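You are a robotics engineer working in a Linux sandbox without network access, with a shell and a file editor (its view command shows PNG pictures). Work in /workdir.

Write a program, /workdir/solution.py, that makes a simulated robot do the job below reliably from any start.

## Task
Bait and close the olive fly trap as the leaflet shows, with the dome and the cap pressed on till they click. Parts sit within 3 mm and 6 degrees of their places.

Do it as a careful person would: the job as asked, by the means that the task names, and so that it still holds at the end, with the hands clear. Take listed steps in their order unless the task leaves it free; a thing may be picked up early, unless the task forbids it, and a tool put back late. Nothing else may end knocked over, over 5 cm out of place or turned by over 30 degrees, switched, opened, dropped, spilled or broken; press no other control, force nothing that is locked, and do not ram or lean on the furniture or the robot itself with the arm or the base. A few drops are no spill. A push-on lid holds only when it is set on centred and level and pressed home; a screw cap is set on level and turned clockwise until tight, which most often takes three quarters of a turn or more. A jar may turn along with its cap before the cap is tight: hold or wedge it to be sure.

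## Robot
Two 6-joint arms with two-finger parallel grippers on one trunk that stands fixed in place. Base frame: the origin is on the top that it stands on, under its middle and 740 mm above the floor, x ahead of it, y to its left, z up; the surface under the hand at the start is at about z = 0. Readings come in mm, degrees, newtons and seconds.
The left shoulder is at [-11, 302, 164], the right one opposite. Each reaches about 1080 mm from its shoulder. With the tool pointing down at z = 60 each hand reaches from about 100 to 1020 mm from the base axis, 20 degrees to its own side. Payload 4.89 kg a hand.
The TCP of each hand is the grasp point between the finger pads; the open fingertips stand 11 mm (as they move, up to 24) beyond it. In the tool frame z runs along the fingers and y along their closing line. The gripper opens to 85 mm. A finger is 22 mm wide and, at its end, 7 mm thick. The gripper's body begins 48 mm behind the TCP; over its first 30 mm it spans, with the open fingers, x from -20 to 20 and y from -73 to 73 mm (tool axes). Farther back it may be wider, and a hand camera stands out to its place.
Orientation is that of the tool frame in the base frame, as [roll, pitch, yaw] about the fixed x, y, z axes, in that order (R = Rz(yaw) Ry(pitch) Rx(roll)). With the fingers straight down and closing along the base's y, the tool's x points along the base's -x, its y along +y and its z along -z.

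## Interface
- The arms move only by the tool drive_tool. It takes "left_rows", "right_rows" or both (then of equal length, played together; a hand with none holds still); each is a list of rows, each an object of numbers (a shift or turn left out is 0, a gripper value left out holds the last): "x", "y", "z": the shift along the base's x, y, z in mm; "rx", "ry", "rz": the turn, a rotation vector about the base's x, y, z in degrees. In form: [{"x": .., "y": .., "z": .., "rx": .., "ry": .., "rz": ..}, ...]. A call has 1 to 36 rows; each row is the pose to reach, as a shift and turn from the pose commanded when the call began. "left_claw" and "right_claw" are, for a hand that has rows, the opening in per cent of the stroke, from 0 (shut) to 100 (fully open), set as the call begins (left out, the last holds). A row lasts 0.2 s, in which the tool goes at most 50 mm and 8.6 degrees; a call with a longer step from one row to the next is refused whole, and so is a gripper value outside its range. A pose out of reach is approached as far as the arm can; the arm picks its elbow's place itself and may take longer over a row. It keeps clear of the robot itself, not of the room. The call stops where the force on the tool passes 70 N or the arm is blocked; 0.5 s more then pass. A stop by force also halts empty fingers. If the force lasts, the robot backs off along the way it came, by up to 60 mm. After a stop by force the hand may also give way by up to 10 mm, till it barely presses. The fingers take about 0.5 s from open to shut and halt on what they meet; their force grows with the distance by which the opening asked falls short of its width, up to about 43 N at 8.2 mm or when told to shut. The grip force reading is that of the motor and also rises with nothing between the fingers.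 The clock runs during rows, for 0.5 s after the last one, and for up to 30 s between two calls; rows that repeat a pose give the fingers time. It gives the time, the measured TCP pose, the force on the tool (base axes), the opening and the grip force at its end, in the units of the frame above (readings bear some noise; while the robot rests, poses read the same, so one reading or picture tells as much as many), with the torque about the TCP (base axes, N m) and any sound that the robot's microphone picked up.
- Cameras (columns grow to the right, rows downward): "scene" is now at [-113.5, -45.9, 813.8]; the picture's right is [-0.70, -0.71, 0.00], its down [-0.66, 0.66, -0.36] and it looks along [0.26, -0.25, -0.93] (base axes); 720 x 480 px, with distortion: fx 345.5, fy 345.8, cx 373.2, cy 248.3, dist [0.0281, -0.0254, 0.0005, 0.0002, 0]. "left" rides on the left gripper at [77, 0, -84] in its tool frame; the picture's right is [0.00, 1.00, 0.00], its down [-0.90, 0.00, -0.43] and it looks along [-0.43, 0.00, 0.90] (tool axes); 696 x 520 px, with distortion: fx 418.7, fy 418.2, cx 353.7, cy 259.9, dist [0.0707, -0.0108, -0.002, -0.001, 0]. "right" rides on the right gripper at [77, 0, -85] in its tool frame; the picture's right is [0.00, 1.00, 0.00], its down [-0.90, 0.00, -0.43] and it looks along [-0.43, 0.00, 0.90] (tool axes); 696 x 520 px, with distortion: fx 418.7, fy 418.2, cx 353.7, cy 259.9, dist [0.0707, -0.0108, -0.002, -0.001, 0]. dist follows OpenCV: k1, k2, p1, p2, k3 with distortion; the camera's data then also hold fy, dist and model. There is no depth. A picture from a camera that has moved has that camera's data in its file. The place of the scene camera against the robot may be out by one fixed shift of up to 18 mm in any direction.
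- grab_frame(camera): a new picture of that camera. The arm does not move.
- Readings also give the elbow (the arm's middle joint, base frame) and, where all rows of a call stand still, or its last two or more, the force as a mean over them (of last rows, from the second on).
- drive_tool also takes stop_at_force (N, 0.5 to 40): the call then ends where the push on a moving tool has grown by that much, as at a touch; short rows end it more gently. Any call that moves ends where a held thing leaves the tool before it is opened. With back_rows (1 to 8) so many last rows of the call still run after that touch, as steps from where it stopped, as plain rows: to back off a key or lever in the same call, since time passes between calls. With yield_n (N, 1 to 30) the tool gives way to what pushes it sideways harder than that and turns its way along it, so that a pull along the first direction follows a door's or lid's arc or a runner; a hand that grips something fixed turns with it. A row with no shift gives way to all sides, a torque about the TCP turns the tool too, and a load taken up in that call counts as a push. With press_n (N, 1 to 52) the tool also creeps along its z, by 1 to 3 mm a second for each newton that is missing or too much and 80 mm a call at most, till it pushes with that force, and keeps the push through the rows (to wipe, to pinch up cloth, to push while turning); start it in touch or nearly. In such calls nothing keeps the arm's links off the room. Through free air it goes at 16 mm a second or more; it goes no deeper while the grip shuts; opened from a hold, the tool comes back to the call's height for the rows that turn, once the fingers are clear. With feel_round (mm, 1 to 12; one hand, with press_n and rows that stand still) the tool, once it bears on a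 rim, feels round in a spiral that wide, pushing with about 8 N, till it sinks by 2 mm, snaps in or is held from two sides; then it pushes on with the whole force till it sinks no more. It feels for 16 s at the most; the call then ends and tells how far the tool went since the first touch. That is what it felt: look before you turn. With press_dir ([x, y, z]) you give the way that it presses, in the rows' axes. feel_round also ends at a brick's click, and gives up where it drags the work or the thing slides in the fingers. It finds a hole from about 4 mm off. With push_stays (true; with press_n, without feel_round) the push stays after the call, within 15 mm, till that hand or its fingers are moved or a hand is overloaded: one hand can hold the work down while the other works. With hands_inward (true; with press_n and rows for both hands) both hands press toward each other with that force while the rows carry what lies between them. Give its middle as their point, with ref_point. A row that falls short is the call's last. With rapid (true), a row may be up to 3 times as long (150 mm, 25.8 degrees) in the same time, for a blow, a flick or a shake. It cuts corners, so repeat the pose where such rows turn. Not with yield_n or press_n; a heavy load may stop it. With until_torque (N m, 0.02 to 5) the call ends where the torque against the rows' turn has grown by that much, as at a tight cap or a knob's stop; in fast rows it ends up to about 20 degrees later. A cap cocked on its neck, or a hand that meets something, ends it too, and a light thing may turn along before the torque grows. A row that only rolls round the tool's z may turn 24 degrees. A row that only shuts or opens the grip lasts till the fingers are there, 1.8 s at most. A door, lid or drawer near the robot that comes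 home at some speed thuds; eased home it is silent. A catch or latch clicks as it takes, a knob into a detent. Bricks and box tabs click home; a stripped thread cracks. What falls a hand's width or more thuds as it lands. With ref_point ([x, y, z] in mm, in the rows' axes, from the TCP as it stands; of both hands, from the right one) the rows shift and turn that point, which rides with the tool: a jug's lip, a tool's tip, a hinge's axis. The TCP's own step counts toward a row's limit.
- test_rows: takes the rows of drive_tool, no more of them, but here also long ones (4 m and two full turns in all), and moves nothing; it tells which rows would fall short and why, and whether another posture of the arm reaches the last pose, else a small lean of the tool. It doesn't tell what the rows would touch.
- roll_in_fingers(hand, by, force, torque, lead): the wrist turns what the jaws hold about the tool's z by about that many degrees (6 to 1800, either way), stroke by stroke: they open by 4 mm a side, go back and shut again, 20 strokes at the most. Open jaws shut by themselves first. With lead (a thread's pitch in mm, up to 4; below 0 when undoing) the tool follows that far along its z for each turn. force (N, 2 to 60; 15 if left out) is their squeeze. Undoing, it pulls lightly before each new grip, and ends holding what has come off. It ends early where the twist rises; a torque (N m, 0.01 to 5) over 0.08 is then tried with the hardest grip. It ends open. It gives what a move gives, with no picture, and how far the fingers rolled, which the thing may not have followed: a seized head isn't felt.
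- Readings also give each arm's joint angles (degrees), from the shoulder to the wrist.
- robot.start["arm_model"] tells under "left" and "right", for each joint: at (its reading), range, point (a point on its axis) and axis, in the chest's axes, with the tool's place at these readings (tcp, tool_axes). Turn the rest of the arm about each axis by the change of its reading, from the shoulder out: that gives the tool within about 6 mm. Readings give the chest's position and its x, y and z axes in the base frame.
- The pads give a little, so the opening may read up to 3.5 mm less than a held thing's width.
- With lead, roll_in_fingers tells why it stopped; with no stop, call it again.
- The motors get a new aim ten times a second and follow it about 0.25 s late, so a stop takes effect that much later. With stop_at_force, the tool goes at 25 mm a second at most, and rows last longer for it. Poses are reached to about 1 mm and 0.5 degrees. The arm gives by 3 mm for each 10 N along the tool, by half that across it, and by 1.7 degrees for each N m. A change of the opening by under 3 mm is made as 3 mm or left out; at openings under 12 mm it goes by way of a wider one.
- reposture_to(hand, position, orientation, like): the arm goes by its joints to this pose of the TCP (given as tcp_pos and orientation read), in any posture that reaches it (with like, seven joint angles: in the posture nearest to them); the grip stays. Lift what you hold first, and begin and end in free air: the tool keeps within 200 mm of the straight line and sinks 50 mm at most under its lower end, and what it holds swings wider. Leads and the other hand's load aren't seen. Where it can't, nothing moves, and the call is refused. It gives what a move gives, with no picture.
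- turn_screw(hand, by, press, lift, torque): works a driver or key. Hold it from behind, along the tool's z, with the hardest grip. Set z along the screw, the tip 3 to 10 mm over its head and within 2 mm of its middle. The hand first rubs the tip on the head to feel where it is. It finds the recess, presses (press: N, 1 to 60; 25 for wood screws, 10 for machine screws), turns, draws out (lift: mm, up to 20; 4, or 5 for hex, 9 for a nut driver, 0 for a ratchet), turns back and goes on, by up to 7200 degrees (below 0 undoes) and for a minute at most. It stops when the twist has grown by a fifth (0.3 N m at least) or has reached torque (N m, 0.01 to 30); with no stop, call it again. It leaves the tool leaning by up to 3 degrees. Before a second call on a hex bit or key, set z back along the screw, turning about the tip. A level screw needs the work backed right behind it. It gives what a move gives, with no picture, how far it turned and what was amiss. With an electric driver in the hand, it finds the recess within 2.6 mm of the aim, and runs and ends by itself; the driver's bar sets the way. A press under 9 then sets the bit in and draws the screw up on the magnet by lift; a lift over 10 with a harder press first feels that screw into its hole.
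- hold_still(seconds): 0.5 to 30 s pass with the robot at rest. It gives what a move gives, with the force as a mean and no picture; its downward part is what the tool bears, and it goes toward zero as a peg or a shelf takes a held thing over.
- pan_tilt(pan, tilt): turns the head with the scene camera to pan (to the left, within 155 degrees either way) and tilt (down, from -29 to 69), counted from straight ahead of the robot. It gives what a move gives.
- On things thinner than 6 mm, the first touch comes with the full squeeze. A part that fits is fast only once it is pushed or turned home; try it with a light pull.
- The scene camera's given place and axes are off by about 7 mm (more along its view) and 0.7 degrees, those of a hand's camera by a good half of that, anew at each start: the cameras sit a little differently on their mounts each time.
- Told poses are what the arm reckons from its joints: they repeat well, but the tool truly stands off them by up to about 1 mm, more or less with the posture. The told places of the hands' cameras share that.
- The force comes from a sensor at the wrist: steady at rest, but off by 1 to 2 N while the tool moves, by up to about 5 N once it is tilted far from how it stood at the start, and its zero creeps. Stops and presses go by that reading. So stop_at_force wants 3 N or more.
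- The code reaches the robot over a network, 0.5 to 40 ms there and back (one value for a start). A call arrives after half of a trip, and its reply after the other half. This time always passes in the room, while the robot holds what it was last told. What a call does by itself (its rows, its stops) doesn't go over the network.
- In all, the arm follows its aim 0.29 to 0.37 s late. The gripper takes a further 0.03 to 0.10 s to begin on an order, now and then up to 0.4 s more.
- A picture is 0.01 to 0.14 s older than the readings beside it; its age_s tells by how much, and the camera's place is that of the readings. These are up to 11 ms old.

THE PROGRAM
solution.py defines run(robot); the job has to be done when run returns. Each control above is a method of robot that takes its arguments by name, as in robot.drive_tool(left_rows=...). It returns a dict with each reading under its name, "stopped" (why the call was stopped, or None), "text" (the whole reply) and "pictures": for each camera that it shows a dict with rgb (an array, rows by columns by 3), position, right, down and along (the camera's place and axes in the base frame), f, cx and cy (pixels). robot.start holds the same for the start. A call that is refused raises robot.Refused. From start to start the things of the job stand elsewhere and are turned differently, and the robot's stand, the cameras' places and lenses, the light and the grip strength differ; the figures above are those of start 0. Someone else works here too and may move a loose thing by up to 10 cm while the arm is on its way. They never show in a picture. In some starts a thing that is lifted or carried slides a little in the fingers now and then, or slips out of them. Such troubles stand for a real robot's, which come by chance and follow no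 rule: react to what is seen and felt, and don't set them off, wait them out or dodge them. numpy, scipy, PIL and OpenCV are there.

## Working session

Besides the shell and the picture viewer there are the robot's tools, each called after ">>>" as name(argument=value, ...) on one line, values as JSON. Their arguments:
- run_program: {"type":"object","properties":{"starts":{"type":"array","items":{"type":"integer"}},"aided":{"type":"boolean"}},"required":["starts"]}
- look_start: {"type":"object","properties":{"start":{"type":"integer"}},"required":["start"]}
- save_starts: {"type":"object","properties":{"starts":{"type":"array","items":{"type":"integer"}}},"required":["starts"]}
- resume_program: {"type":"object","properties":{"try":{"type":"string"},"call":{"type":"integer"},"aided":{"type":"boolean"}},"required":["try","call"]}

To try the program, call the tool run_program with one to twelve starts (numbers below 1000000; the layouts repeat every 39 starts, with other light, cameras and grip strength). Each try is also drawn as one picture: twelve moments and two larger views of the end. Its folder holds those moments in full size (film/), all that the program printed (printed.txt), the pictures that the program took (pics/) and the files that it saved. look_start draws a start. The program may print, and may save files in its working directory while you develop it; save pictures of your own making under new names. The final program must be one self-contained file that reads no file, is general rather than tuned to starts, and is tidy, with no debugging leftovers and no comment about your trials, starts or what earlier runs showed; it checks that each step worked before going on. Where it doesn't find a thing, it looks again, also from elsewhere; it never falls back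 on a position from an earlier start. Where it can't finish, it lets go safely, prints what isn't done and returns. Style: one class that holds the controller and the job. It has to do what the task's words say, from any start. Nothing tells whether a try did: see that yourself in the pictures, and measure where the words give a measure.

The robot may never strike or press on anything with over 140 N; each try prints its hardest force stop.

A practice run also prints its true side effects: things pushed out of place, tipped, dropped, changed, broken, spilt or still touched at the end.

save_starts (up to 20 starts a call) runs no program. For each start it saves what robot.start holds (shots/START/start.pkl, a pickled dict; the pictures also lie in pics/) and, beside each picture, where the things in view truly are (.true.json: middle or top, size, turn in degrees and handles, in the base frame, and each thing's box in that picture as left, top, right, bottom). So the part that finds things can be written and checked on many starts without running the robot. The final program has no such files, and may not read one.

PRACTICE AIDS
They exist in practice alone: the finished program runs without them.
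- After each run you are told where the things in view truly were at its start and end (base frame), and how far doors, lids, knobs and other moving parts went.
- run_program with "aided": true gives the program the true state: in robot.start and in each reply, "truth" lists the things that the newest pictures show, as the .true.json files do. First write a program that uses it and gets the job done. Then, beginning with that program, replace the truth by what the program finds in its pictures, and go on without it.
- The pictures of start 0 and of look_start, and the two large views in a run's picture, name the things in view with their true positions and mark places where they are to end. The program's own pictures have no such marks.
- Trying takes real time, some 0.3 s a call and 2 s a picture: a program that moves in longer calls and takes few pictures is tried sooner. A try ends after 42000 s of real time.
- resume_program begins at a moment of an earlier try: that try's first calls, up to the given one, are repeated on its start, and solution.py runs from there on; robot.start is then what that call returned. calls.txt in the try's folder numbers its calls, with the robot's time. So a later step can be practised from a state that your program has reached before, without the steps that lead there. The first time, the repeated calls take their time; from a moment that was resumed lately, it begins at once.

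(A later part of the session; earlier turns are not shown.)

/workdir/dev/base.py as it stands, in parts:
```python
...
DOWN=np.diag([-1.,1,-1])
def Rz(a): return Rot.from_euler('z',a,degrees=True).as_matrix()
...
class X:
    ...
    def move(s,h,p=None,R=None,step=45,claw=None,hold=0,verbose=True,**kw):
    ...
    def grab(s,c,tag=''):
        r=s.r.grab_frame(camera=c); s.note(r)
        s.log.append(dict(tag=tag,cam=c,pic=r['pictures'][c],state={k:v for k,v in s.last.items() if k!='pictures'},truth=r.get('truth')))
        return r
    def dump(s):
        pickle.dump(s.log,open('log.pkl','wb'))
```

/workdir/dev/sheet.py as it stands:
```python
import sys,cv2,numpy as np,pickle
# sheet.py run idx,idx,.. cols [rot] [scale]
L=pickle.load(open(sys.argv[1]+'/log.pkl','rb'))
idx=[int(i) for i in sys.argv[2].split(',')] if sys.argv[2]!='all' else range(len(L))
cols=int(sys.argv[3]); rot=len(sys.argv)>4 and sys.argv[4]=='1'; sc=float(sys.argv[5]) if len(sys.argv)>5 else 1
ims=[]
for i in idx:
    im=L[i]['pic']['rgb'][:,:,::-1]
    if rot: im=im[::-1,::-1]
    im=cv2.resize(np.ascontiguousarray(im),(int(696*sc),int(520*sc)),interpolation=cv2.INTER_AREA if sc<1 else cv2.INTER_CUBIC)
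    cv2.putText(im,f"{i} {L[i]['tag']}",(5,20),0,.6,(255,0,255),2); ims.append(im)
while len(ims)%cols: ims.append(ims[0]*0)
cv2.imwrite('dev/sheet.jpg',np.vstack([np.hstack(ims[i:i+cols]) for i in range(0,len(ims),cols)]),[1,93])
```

View /workdir/dev/s1.jpg

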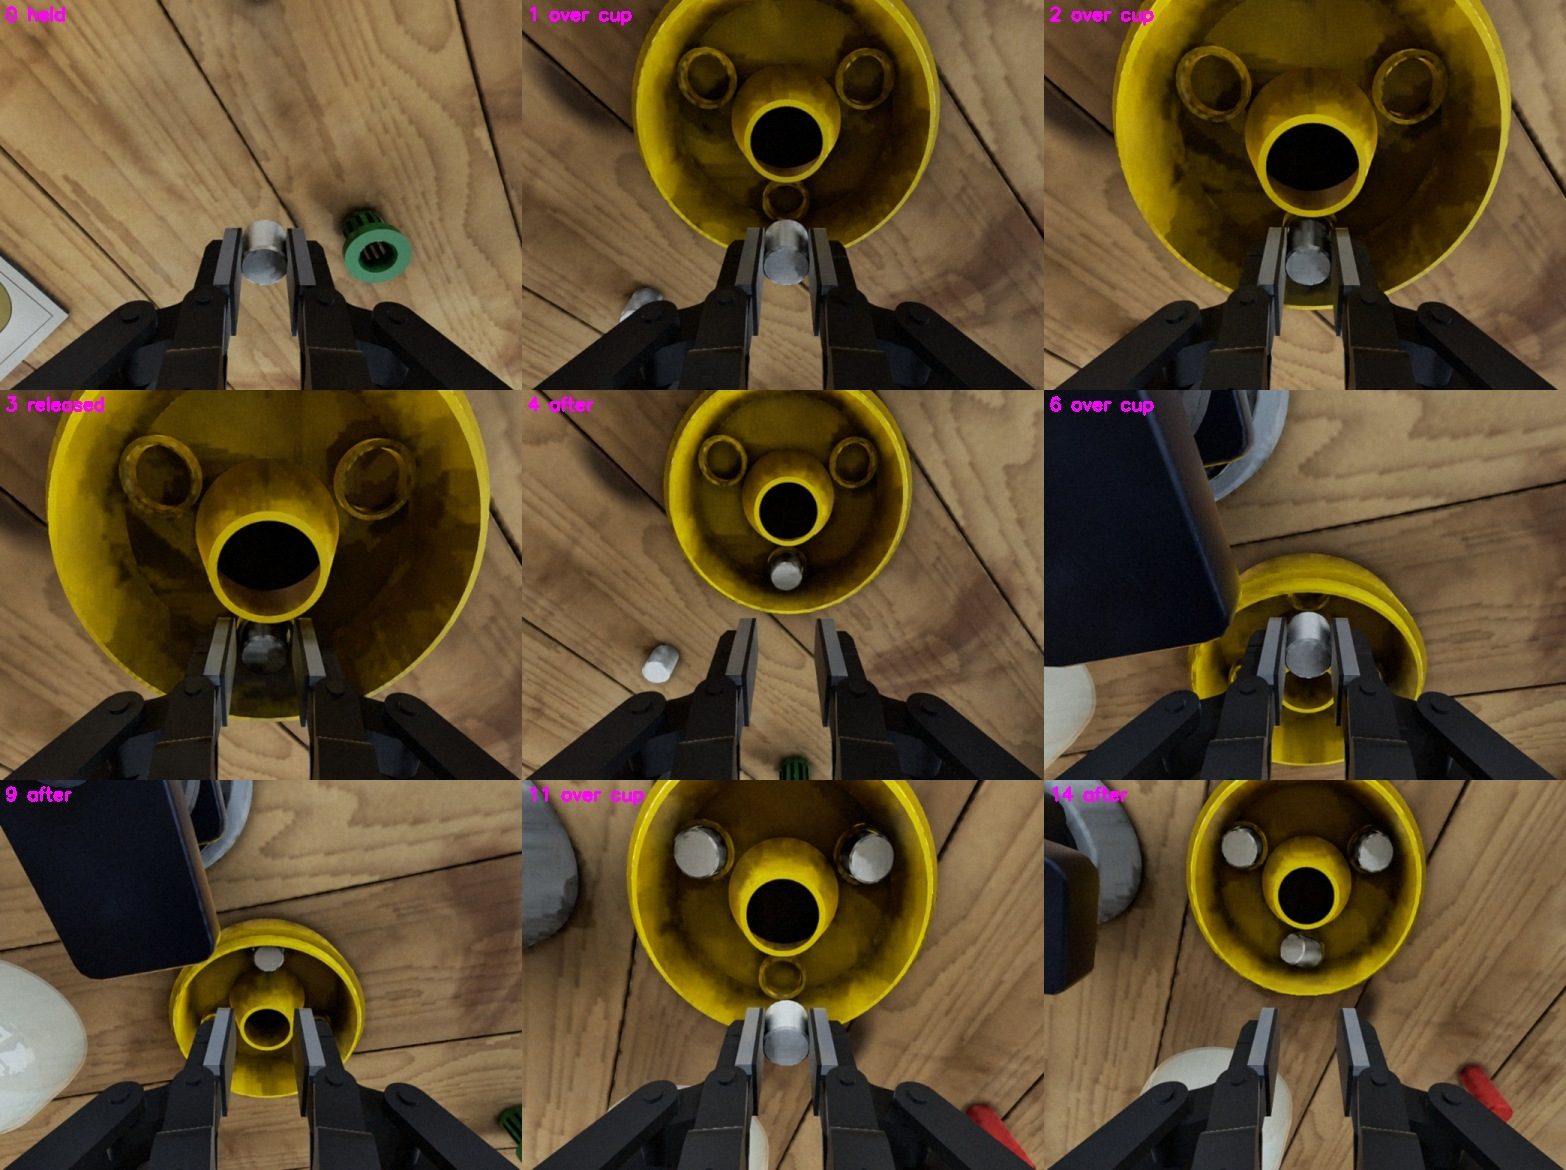

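View /workdir/dev/sheet.jpg

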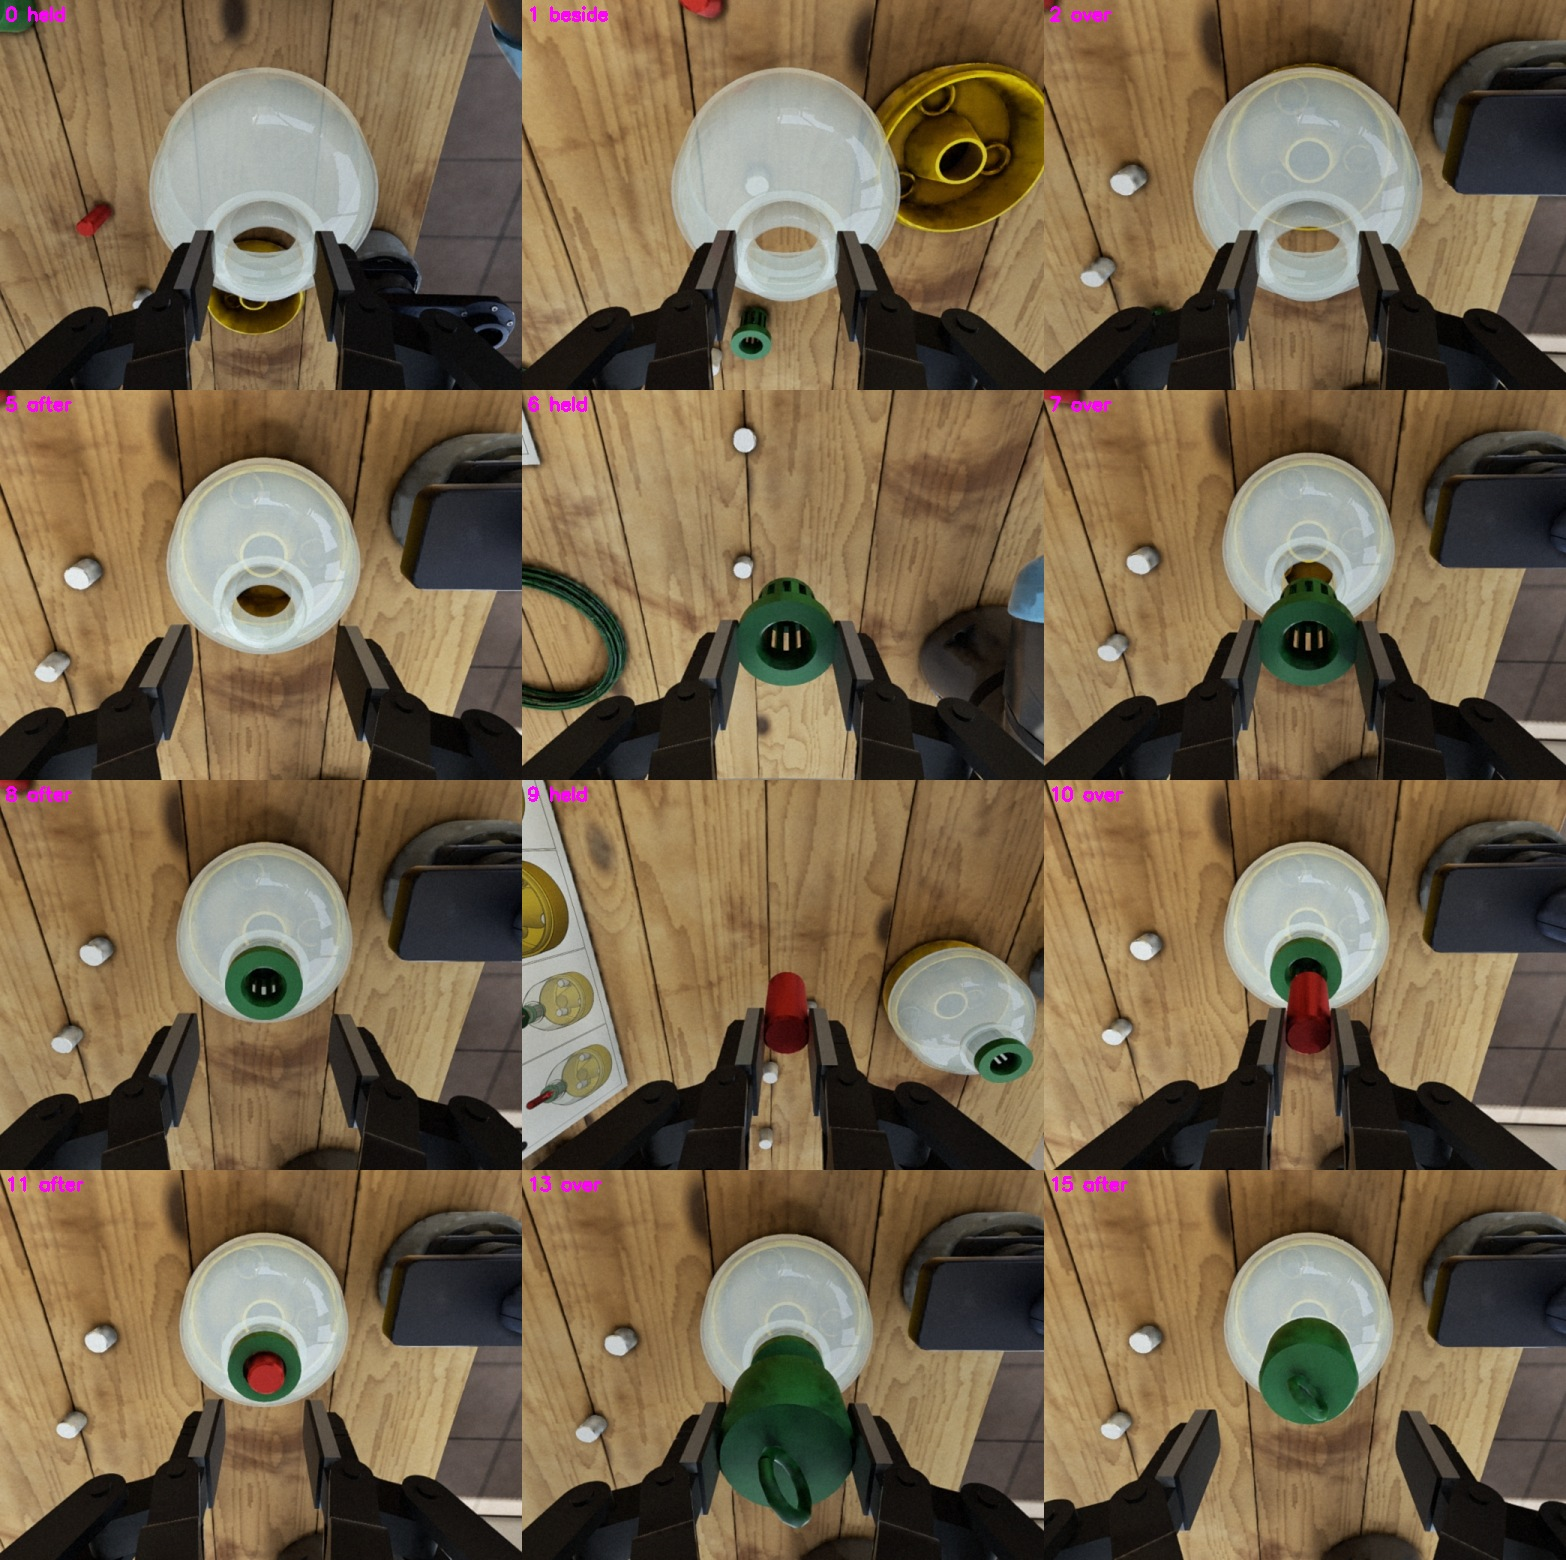

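```bash
cd /workdir; python3 dev/sheet.py runs/010_start0 0,1,2,3 2 0 1; python3 - <<'E'
import pickle,numpy as np
s=pickle.load(open('shots/0/start.pkl','rb'))
print(s.keys())
for h in ('left','right'):
    for k,v in s['arm_model'][h].items(): print(h,k,v)
E
sed -n 200,262p dev/tab.txt | cut -c1-70 | awk '{printf "%s |",$0} /refills/{print ""}' | tr -s ' ' | cut -c1-900; cat runs/010_start0/printed.txt | cut -c1-420 | head -30
```

```text
dict_keys(['stopped', 'text', 'time', 'left_tcp_pos', 'left_orientation', 'left_ft_force', 'left_torque', 'left_opening', 'left_finger_force', 'left_joint angles', 'left_elbow', 'right_tcp_pos', 'right_orientation', 'right_ft_force', 'right_torque', 'right_opening', 'right_finger_force', 'right_joint angles', 'right_elbow', 'chest position', 'chest axes', 'head pan, tilt', 'pictures', 'arm_model'])
left at [31.04, 23.91, 0.0, 65.16, 89.12, 89.98, 31.06]
left range [[-170.0, 170.0], [-95.0, 112.0], [0.0, 0.0], [2.0, 164.0], [-66.0, 273.0], [-170.0, 170.0], [-175.0, 175.0]]
left point [[60.0, 420.0, 0.0], [-11.2, 301.8, 0.0], [-11.2, 301.8, 0.0], [203.9, 325.2, 388.6], [539.8, 123.1, 395.0], [474.3, 14.3, 395.0], [560.0, -37.4, 295.1]]
left axis [[0.0, 0.0, -1.0], [0.5157, 0.8568, 0.0], [0.0, 0.0, 0.0], [0.5157, 0.8568, 0.0], [-0.5157, -0.8568, 0.0], [0.8568, -0.5157, 0.0009], [-0.0006, 0.0008, 1.0]]
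left slides [False, False, False, False, False, False, False]
left tcp [560.1, -37.5, 153.0]
left tool_axes [[-1.0, -0.0004, -0.0006], [-0.0004, 1.0, -0.0008], [0.0006, -0.0008, -1.0]]
right at [0.43, 14.54, 0.0, 84.4, 99.06, 90.05, 0.39]
right range [[-170.0, 170.0], [-95.0, 112.0], [0.0, 0.0], [2.0, 164.0], [-66.0, 273.0], [-170.0, 170.0], [-175.0, 175.0]]
right point [[60.0, -420.0, 0.0], [59.0, -282.0, 0.0], [59.0, -282.0, 0.0], [166.6, -412.2, 411.4], [553.8, -409.3, 350.5], [552.9, -282.3, 350.5], [653.1, -281.6, 250.8]]
right axis [[0.0, 0.0, 1.0], [-0.0076, 1.0, 0.0], [0.0, 0.0, 0.0], [-0.0076, 1.0, 0.0], [0.0076, -1.0, 0.0], [-1.0, -0.0076, -0.0022], [0.0022, -0.0009, -1.0]]
right slides [False, False, False, False, False, False, False]
right tcp [653.4, -281.7, 108.7]
right tool_axes [[-1.0, -0.0008, -0.0022], [-0.0008, 1.0, -0.0009], [0.0022, -0.0009, -1.0]]
 scent lure [122.0, -99.0, 22.0] [20.0, 20.0, 44.0] -99.0 0 |19 L [386.7, -36.1, 331.2] [180.0, 0.0, 180.0] R [397.3, -453.7, 257.8 | bait tablet [358.0, -327.0, 11.0] [20.0, 20.0, 22.0] 18.0 0 | bait tablet [397.0, -154.0, 11.0] [20.0, 20.0, 22.0] -17.0 0 | clear trap dome [415.0, -519.0, 48.0] [134.0, 133.0, 95.0] -149. | fly trap bowl [234.0, -225.0, 22.0] [133.0, 131.0, 43.0] 117.0 0 | hanger cap [539.0, -314.0, 29.0] [53.0, 53.0, 58.0] -107.0 0 | leaflet [502.0, 66.0, 133.0] [420.0, 193.0, 265.0] -49.0 0 | lure basket [91.0, -95.0, 19.0] [42.0, 42.0, 38.0] 98.0 0 | scent lure [370.0, -104.0, 22.0] [20.0, 20.0, 44.0] 118.0 0 |20 L [386.7, -32.8, 338.1] [-180.0, -0.1, -180.0] R [383.5, -453.8, 26 | bait tablet [145.0, 47.0, 11.0] [20.0, 20.0, 22.0] -70.0 0 | bait tablet [247.0, 46.0, 11.0] [20.0, 20.0, 22.0] 1.0 0 | bait tablet [405.0, -285.0, 11.0] [20.0, 20.0, 22.0] -73.0 0 | clear 
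move left [364. 116. 620.] -> [364.1 115.4 620.1] [179.9, 0.2, 152.1] F [0.0, 0.7, 0.0] open 85.3 0.1 J [27.0, 3.7, 0.0, 42.0, 46.0, 90.1, -1.0] stop None t 2.5 pics []
move right [ 480. -300.  300.] -> [ 480.  -300.3  300.4] [-180.0, 0.4, -180.0] F [0.1, -0.4, 0.5] open 85.3 0.1 J [-1.9, -10.2, 0.0, 106.2, 96.3, 90.0, -2.0] stop None t 4.1 pics []
base z 30 [(-165, 244), (-135, 244), (-105, 244), (-75, 244), (-45, 244), (0, 244), (45, 244), (75, 244), (105, 244), (135, 244), (165, 244)]  19, 20, 21, 22, 23, 24, 25, 26, 27, 28, 29, 30, 31, 32, 33, 34, 35, 36 (row 19: the arm would meet the robot's body; short by 4.0 mm and 0.0 degrees; no clear posture reaches the last pose from here)
base z 60 [(-165, 208), (-135, 208), (-105, 208), (-75, 214), (-45, 214), (0, 226), (45, 214), (75, 214), (105, 214), (135, 214), (165, 214)] ould fall short: row 24, 25, 26, 27, 28, 29, 30, 31, 32, 33, 34, 35, 36 (row 24: the arm would meet the robot's body; short by 4.0 mm and 0.0 degrees; no clear posture reaches the last pose from here)
base z 110 [(-165, 190), (-135, 190), (-105, 208), (-75, 208), (-45, 190), (0, 214), (45, 190), (75, 208), (105, 208), (135, 184), (165, 190)] : the arm would meet the robot's body; short by 5.0 mm and 0.0 degrees; no clear posture reaches the last pose from here; it does with the tool turned by [-29.0, 8.0, 0.0] degrees about the base axes)
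base z 150 [(-165, 166), (-135, 190), (-105, 202), (-75, 202), (-45, 178), (0, 184), (45, 190), (75, 202), (105, 202), (135, 184), (165, 166)] : the arm would meet the robot's body; short by 7.0 mm and 0.0 degrees; no clear posture reaches the last pose from here; it does with the tool turned by [-29.0, 8.0, 0.0] degrees about the base axes)
base z 200 [(-165, 166), (-135, 178), (-105, 190), (-75, 184), (-45, 178), (0, 154), (45, 178), (75, 190), (105, 184), (135, 178), (165, 160)]  the arm would meet the robot's body; short by 6.0 mm and 0.0 degrees; no clear posture reaches the last pose from here; it does with the tool turned by [-13.0, -8.0, 0.0] degrees about the base axes)
base z 300 [(-165, None), (-135, None), (-105, None), (-75, None), (-45, None), (0, None), (45, None), (75, None), (105, None), (135, None), (165, None)] every row is in reach
mast z 30 bearing -100 [(-90, 105), (0, 170), (90, 105), (180, 70)]
mast z 30 bearing -60 [(-90, 105), (0, 105), (90, 105), (180, 65)]
mast z 30 bearing 0 [(-90, 105), (0, 105), (90, 105), (180, 65)]
mast z 30 bearing 50 [(-90, 105), (0, 105), (90, 105), (180, (1, ' row 2, 3, 30, 31, 32, 33, 34 (row 2: joint 6 at its end (1 is'))]
mast z 110 bearing -100 [(-90, 90), (0, 170), (90, 90), (180, 70)]
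mast z 110 bearing -60 [(-90, 85), (0, 95), (90, 85), (180, 55)]
mast z 110 bearing 0 [(-90, 75), (0, 85), (90, 75), (180, 45)]
mast z 110 bearing 50 [(-90, 80), (0, 90), (90, 80), (180, (1, ' row 2, 3, 32, 33, 34 (row 2: joint 6 at its end (1 is at the '))]
mast z 200 bearing -100 [(-90, 75), (0, 170), (90, 75), (180, (None, ''))]
mast z 200 bearing -60 [(-90, 65), (0, (None, '')), (90, 65), (180, (None, ''))]
mast z 200 bearing 0 [(-90, 55), (0, 65), (90, 55), (180, (None, ''))]
mast z 200 bearing 50 [(-90, 60), (0, (None, '')), (90, 60), (180, (1, ' row 2, 3 (row 2: joint 6 at its end (1 is at the shoulder); s'))]
far 30 925 hort by 4.0 mm and 0.0 degrees; no clear posture reaches the last pose from here; it does with the tool turned by [0.0, -30.0, 0.0] degrees about the base axes)
far 110 910 7, 28, 29, 30, 31, 32, 33 (row 20: joint 3 at its end (1 is at the shoulder); short by 4.0 mm and 0.0 degrees; no clear posture reaches the last pose from here)
far 200 885 7, 28, 29, 30, 31, 32, 33 (row 15: joint 3 at its end (1 is at the shoulder); short by 5.0 mm and 0.0 degrees; no clear posture reaches the last pose from here)
far 300 845 27, 28, 29, 30, 31, 32, 33 (row 7: joint 3 at its end (1 is at the shoulder); short by 7.0 mm and 0.0 degrees; no clear posture reaches the last pose from here)
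move right [ 480. -400.  450.] -> [ 479.3 -399.8  449.7] [-180.0, 0.2, 180.0] F [0.1, -0.4, 0.0] open 85.3 0.1 J [-15.9, -10.7, 0.0, 84.4, 73.8, 89.9, -15.9] stop None t 8.3 pics []
move right [ 350. -750.  500.] -> [ 349.4 -750.4  500.3] [179.8, 0.1, 120.0] F [0.2, 0.0, -0.2] open 85.3 0.0 J [-66.6, -5.7, 0.0, 72.3, 66.7, 89.8, -6.6] stop None t 11.0 pics []
move right [   0. -850.  500.] -> [-7.000e-01 -8.495e+02  4.997e+02] [179.8, -0.2, 69.9] F [0.3, -0.5, 0.1] open 85.3 0.1 J [-116.1, -6.3, 0.0, 72.9, 66.4, 89.8, -6.1] stop None t 13.5 pics []
[] 15.1
[] 17.1
[] 18.9
```

View /workdir/dev/sheet.jpg

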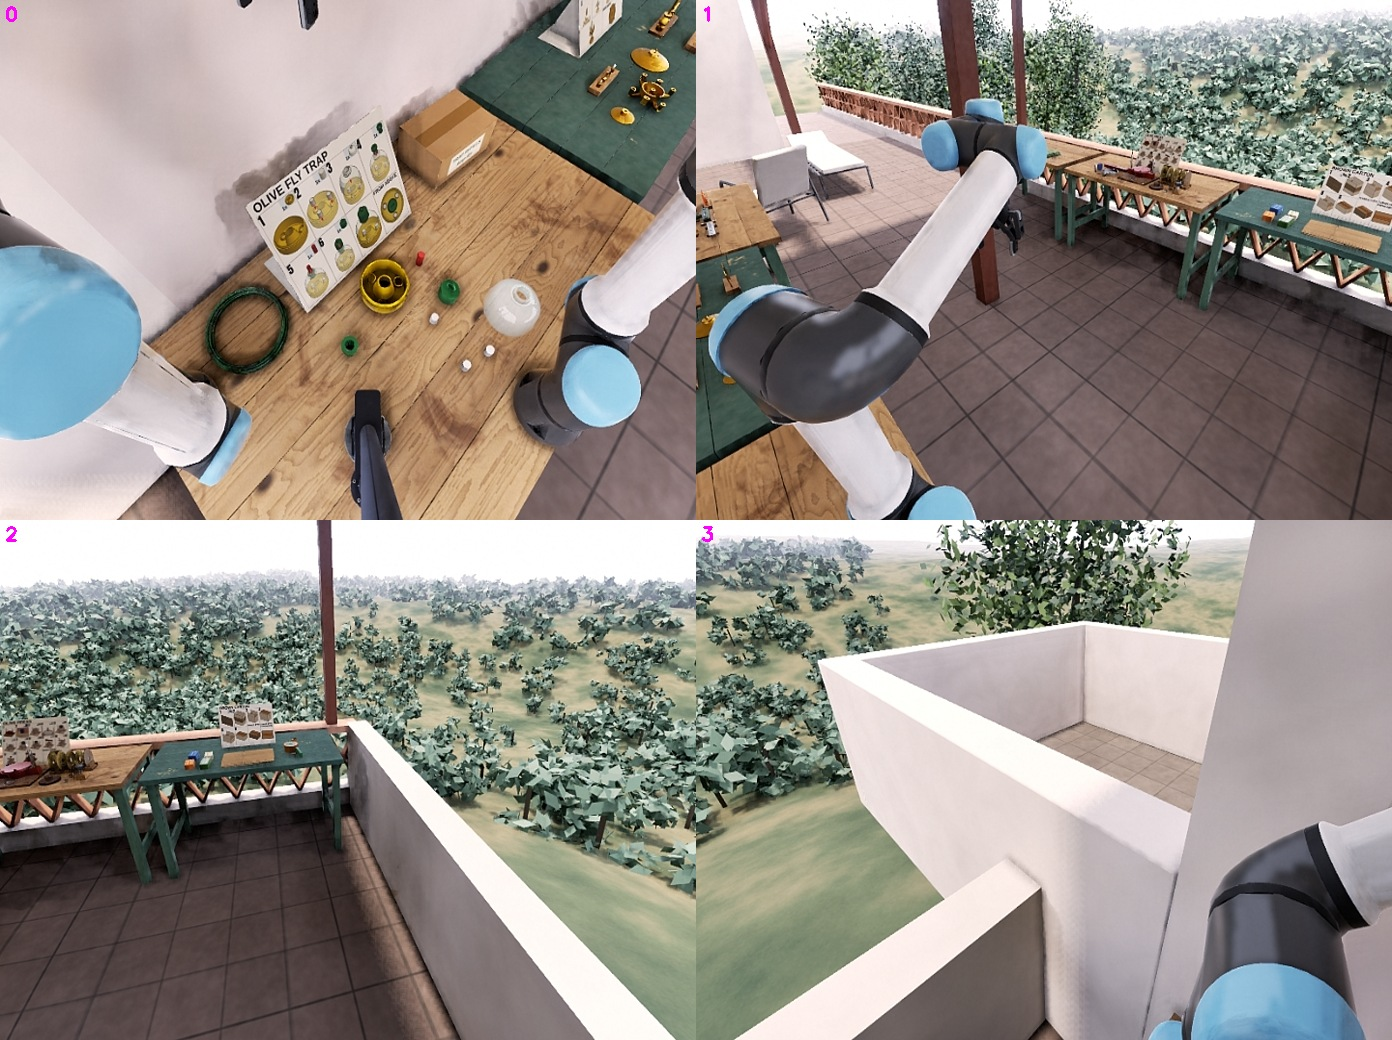

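```bash
cd /workdir; cat > dev/e8.py <<'E'
def run(robot):
    x=X(robot)
    def polar(h,head,a,z,twist):
        s=1 if h=='right' else -1
        B=np.array([60,-420*s]); p0,R0=x.cmd[h]
        d=p0[:2]-B; a0=np.sqrt(d@d-127**2); h0=np.degrees(np.arctan2(d[1],d[0])-s*np.arctan2(127,a0))
        y0=np.degrees(np.arctan2(-R0[1,0],-R0[0,0])); t0=y0-h0
        n=int(max(abs(head-h0)/5,abs(a-a0)/30,abs(z-p0[2])/30,abs(head+twist-y0)/8))+1
        rows=[]
        for t in np.arange(1,n+1)/n:
            H=h0+(head-h0)*t; A=a0+(a-a0)*t
            p=np.r_[B+Rz(H)[:2,:2]@[A,127*s],p0[2]+(z-p0[2])*t]; R=Rz(H+t0+(twist-t0)*t)@DOWN
            rv=Rot.from_matrix(R@R0.T).as_rotvec(degrees=True)
            rows.append(dict(zip(('x','y','z','rx','ry','rz'),map(float,np.r_[p-p0,rv]))))
        r=robot.drive_tool(**{h+'_rows':rows}); x.last=r; x.cmd[h]=(p,R)
        print(h,r['stopped'],r[h+'_tcp_pos'],p.round(),r[h+'_joint angles'],r[h+'_elbow'])
    for h in ('right','left'):
        p=x.cmd[h][0]; x.move(h,[p[0],p[1],450],verbose=False)
    polar('right',-80,440,450,0); polar('right',-160,440,450,0)
    x.move('left',[364,116,620],Rz(-28)@DOWN,verbose=False)
    for pan,tilt in ((0,62),(-45,69),(40,69)):
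        robot.pan_tilt(pan=pan,tilt=tilt); x.grab('scene')
    x.grab('left')
    x.dump()
E
cat dev/base.py dev/e8.py > solution.py
```

```text
(no output)
```

>>> run_program(starts=[39,40,41,42], aided=true)

```text
start 39: the program ran to its end; ended at 19 s after 12 calls; force stops 0; side effects: none; picture: runs/011_start39/film.png
truly, at the start (base frame, mm): fly trap bowl middle [334.0, -50.0, 22.0], turned 142.0 degrees; bait tablet middle [253.0, -178.0, 11.0], turned 36.0 degrees; bait tablet middle [143.0, -243.0, 11.0], turned 36.0 degrees; bait tablet middle [176.0, -306.0, 11.0], turned 170.0 degrees; lure basket middle [182.0, 41.0, 19.0], turned 4.0 degrees; scent lure middle [409.0, -154.0, 22.0], turned -167.0 degrees; clear trap dome middle [278.0, -382.0, 48.0], turned 21.0 degrees; hanger cap middle [320.0, -224.0, 29.0], turned -138.0 degrees; leaflet middle [488.0, 72.0, 133.0], turned -45.0 degrees; taped carton of refills middle [806.0, -269.0, 55.0], turned -50.0 degrees
truly, at the end (base frame, mm): fly trap bowl middle [334.0, -50.0, 22.0], turned 142.0 degrees; bait tablet middle [253.0, -178.0, 11.0], turned 36.0 degrees; bait tablet middle [143.0, -243.0, 11.0], turned 36.0 degrees; bait tablet middle [176.0, -306.0, 11.0], turned 170.0 degrees; lure basket middle [182.0, 41.0, 19.0], turned 4.0 degrees; scent lure middle [409.0, -154.0, 22.0], turned -167.0 degrees; clear trap dome middle [278.0, -382.0, 48.0], turned 21.0 degrees; hanger cap middle [320.0, -224.0, 29.0], turned -138.0 degrees
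right None [260.9, -830.8, 450.1] [ 261. -831.  450.] [-81.1, -5.3, 0.0, 79.8, 74.2, 89.9, -1.1] [61.0, -379.9, 587.0]
right None [-309.9, -690.7, 450.2] [-310. -690.  450.] [-160.8, -5.4, 0.0, 79.9, 74.5, 89.9, -0.8] [100.0, -413.9, 586.9]

start 40: the program ran to its end; ended at 18 s after 12 calls; force stops 0; side effects: none; picture: runs/011_start40/film.png
truly, at the start (base frame, mm): fly trap bowl middle [272.0, -279.0, 22.0], turned -80.0 degrees; bait tablet middle [341.0, -85.0, 11.0], turned 168.0 degrees; bait tablet middle [118.0, -126.0, 11.0], turned 131.0 degrees; bait tablet middle [141.0, -169.0, 11.0], turned 11.0 degrees; lure basket middle [186.0, -43.0, 19.0], turned 110.0 degrees; scent lure middle [363.0, -194.0, 22.0], turned 5.0 degrees; clear trap dome middle [500.0, -229.0, 48.0], turned -73.0 degrees; hanger cap middle [435.0, -409.0, 29.0], turned -172.0 degrees; leaflet middle [542.0, 41.0, 133.0], turned -46.0 degrees
truly, at the end (base frame, mm): fly trap bowl middle [272.0, -279.0, 22.0], turned -80.0 degrees; bait tablet middle [341.0, -85.0, 11.0], turned 168.0 degrees; bait tablet middle [118.0, -126.0, 11.0], turned 131.0 degrees; bait tablet middle [141.0, -169.0, 11.0], turned 11.0 degrees; lure basket middle [186.0, -43.0, 19.0], turned 110.0 degrees; scent lure middle [363.0, -194.0, 22.0], turned 5.0 degrees; clear trap dome middle [500.0, -229.0, 48.0], turned -73.0 degrees; hanger cap middle [435.0, -409.0, 29.0], turned -172.0 degrees
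right None [261.2, -831.1, 450.2] [ 261. -831.  450.] [-81.1, -5.3, 0.0, 79.7, 74.2, 89.7, -1.1] [61.1, -380.1, 586.9]
right None [-309.3, -689.9, 450.5] [-310. -690.  450.] [-160.8, -5.6, 0.0, 80.0, 74.7, 90.0, -0.9] [100.9, -412.8, 586.8]

start 41: the program ran to its end; ended at 17 s after 12 calls; force stops 0; side effects: none; picture: runs/011_start41/film.png
truly, at the start (base frame, mm): fly trap bowl middle [436.0, -254.0, 22.0], turned -85.0 degrees; bait tablet middle [399.0, -79.0, 11.0], turned 108.0 degrees; bait tablet middle [304.0, 68.0, 11.0], turned 32.0 degrees; bait tablet middle [439.0, -130.0, 11.0], turned -176.0 degrees; lure basket middle [254.0, -67.0, 19.0], turned 109.0 degrees; scent lure middle [348.0, -41.0, 22.0], turned 30.0 degrees; clear trap dome middle [249.0, -240.0, 48.0], turned 118.0 degrees; hanger cap middle [296.0, -455.0, 29.0], turned 116.0 degrees; leaflet middle [645.0, -202.0, 133.0], turned -90.0 degrees; coil of garden wire middle [630.0, 200.0, 10.0], turned -90.0 degrees; taped carton of refills middle [630.0, -610.0, 55.0], turned -95.0 degrees
truly, at the end (base frame, mm): fly trap bowl middle [436.0, -254.0, 22.0], turned -85.0 degrees; bait tablet middle [399.0, -79.0, 11.0], turned 108.0 degrees; bait tablet middle [304.0, 68.0, 11.0], turned 32.0 degrees; bait tablet middle [439.0, -130.0, 11.0], turned -176.0 degrees; lure basket middle [254.0, -67.0, 19.0], turned 109.0 degrees; scent lure middle [348.0, -41.0, 22.0], turned 30.0 degrees; clear trap dome middle [249.0, -240.0, 48.0], turned 118.0 degrees; hanger cap middle [296.0, -455.0, 29.0], turned 116.0 degrees
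right None [260.9, -831.9, 450.0] [ 261. -831.  450.] [-81.0, -5.4, 0.0, 79.9, 74.6, 90.0, -0.8] [61.2, -379.0, 587.2]
right None [-310.4, -689.5, 449.9] [-310. -690.  450.] [-160.9, -5.3, 0.0, 79.7, 74.3, 90.0, -0.9] [99.0, -414.1, 587.1]

start 42: the program ran to its end; ended at 19 s after 12 calls; force stops 0; side effects: none; picture: runs/011_start42/film.png
truly, at the start (base frame, mm): fly trap bowl middle [153.0, 30.0, 22.0], turned -101.0 degrees; bait tablet middle [359.0, 160.0, 11.0], turned -39.0 degrees; bait tablet middle [308.0, 60.0, 11.0], turned 122.0 degrees; bait tablet middle [368.0, 291.0, 11.0], turned -122.0 degrees; lure basket middle [318.0, 232.0, 19.0], turned 44.0 degrees; scent lure middle [340.0, -74.0, 22.0], turned 109.0 degrees; clear trap dome middle [143.0, -185.0, 48.0], turned 105.0 degrees; hanger cap middle [380.0, -291.0, 29.0], turned -53.0 degrees; leaflet middle [656.0, -23.0, 133.0], turned -91.0 degrees; coil of garden wire middle [630.0, 400.0, 10.0], turned -90.0 degrees; taped carton of refills middle [630.0, -410.0, 55.0], turned -95.0 degrees
truly, at the end (base frame, mm): fly trap bowl middle [153.0, 30.0, 22.0], turned -101.0 degrees; bait tablet middle [359.0, 160.0, 11.0], turned -39.0 degrees; bait tablet middle [308.0, 60.0, 11.0], turned 122.0 degrees; bait tablet middle [368.0, 291.0, 11.0], turned -122.0 degrees; lure basket middle [318.0, 232.0, 19.0], turned 44.0 degrees; scent lure middle [340.0, -74.0, 22.0], turned 109.0 degrees; clear trap dome middle [143.0, -185.0, 48.0], turned 105.0 degrees; hanger cap middle [380.0, -291.0, 29.0], turned -53.0 degrees
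right None [261.3, -831.2, 449.8] [ 261. -831.  450.] [-81.0, -5.5, 0.0, 80.0, 74.6, 89.9, -1.0] [60.1, -378.9, 586.9]
right None [-310.1, -689.4, 449.7] [-310. -690.  450.] [-160.9, -5.5, 0.0, 80.0, 74.6, 90.1, -0.9] [99.9, -412.9, 586.9]
```

```bash
cd /workdir; sed -i "s/^        print(h,r\['stopped'\].*/        if r['stopped']: print(h,r['stopped'])/" dev/e8.py; cat dev/base.py dev/e8.py > solution.py; python3 dev/sheet.py runs/011_start42 all 2 0 1
```

```text
(no output)
```

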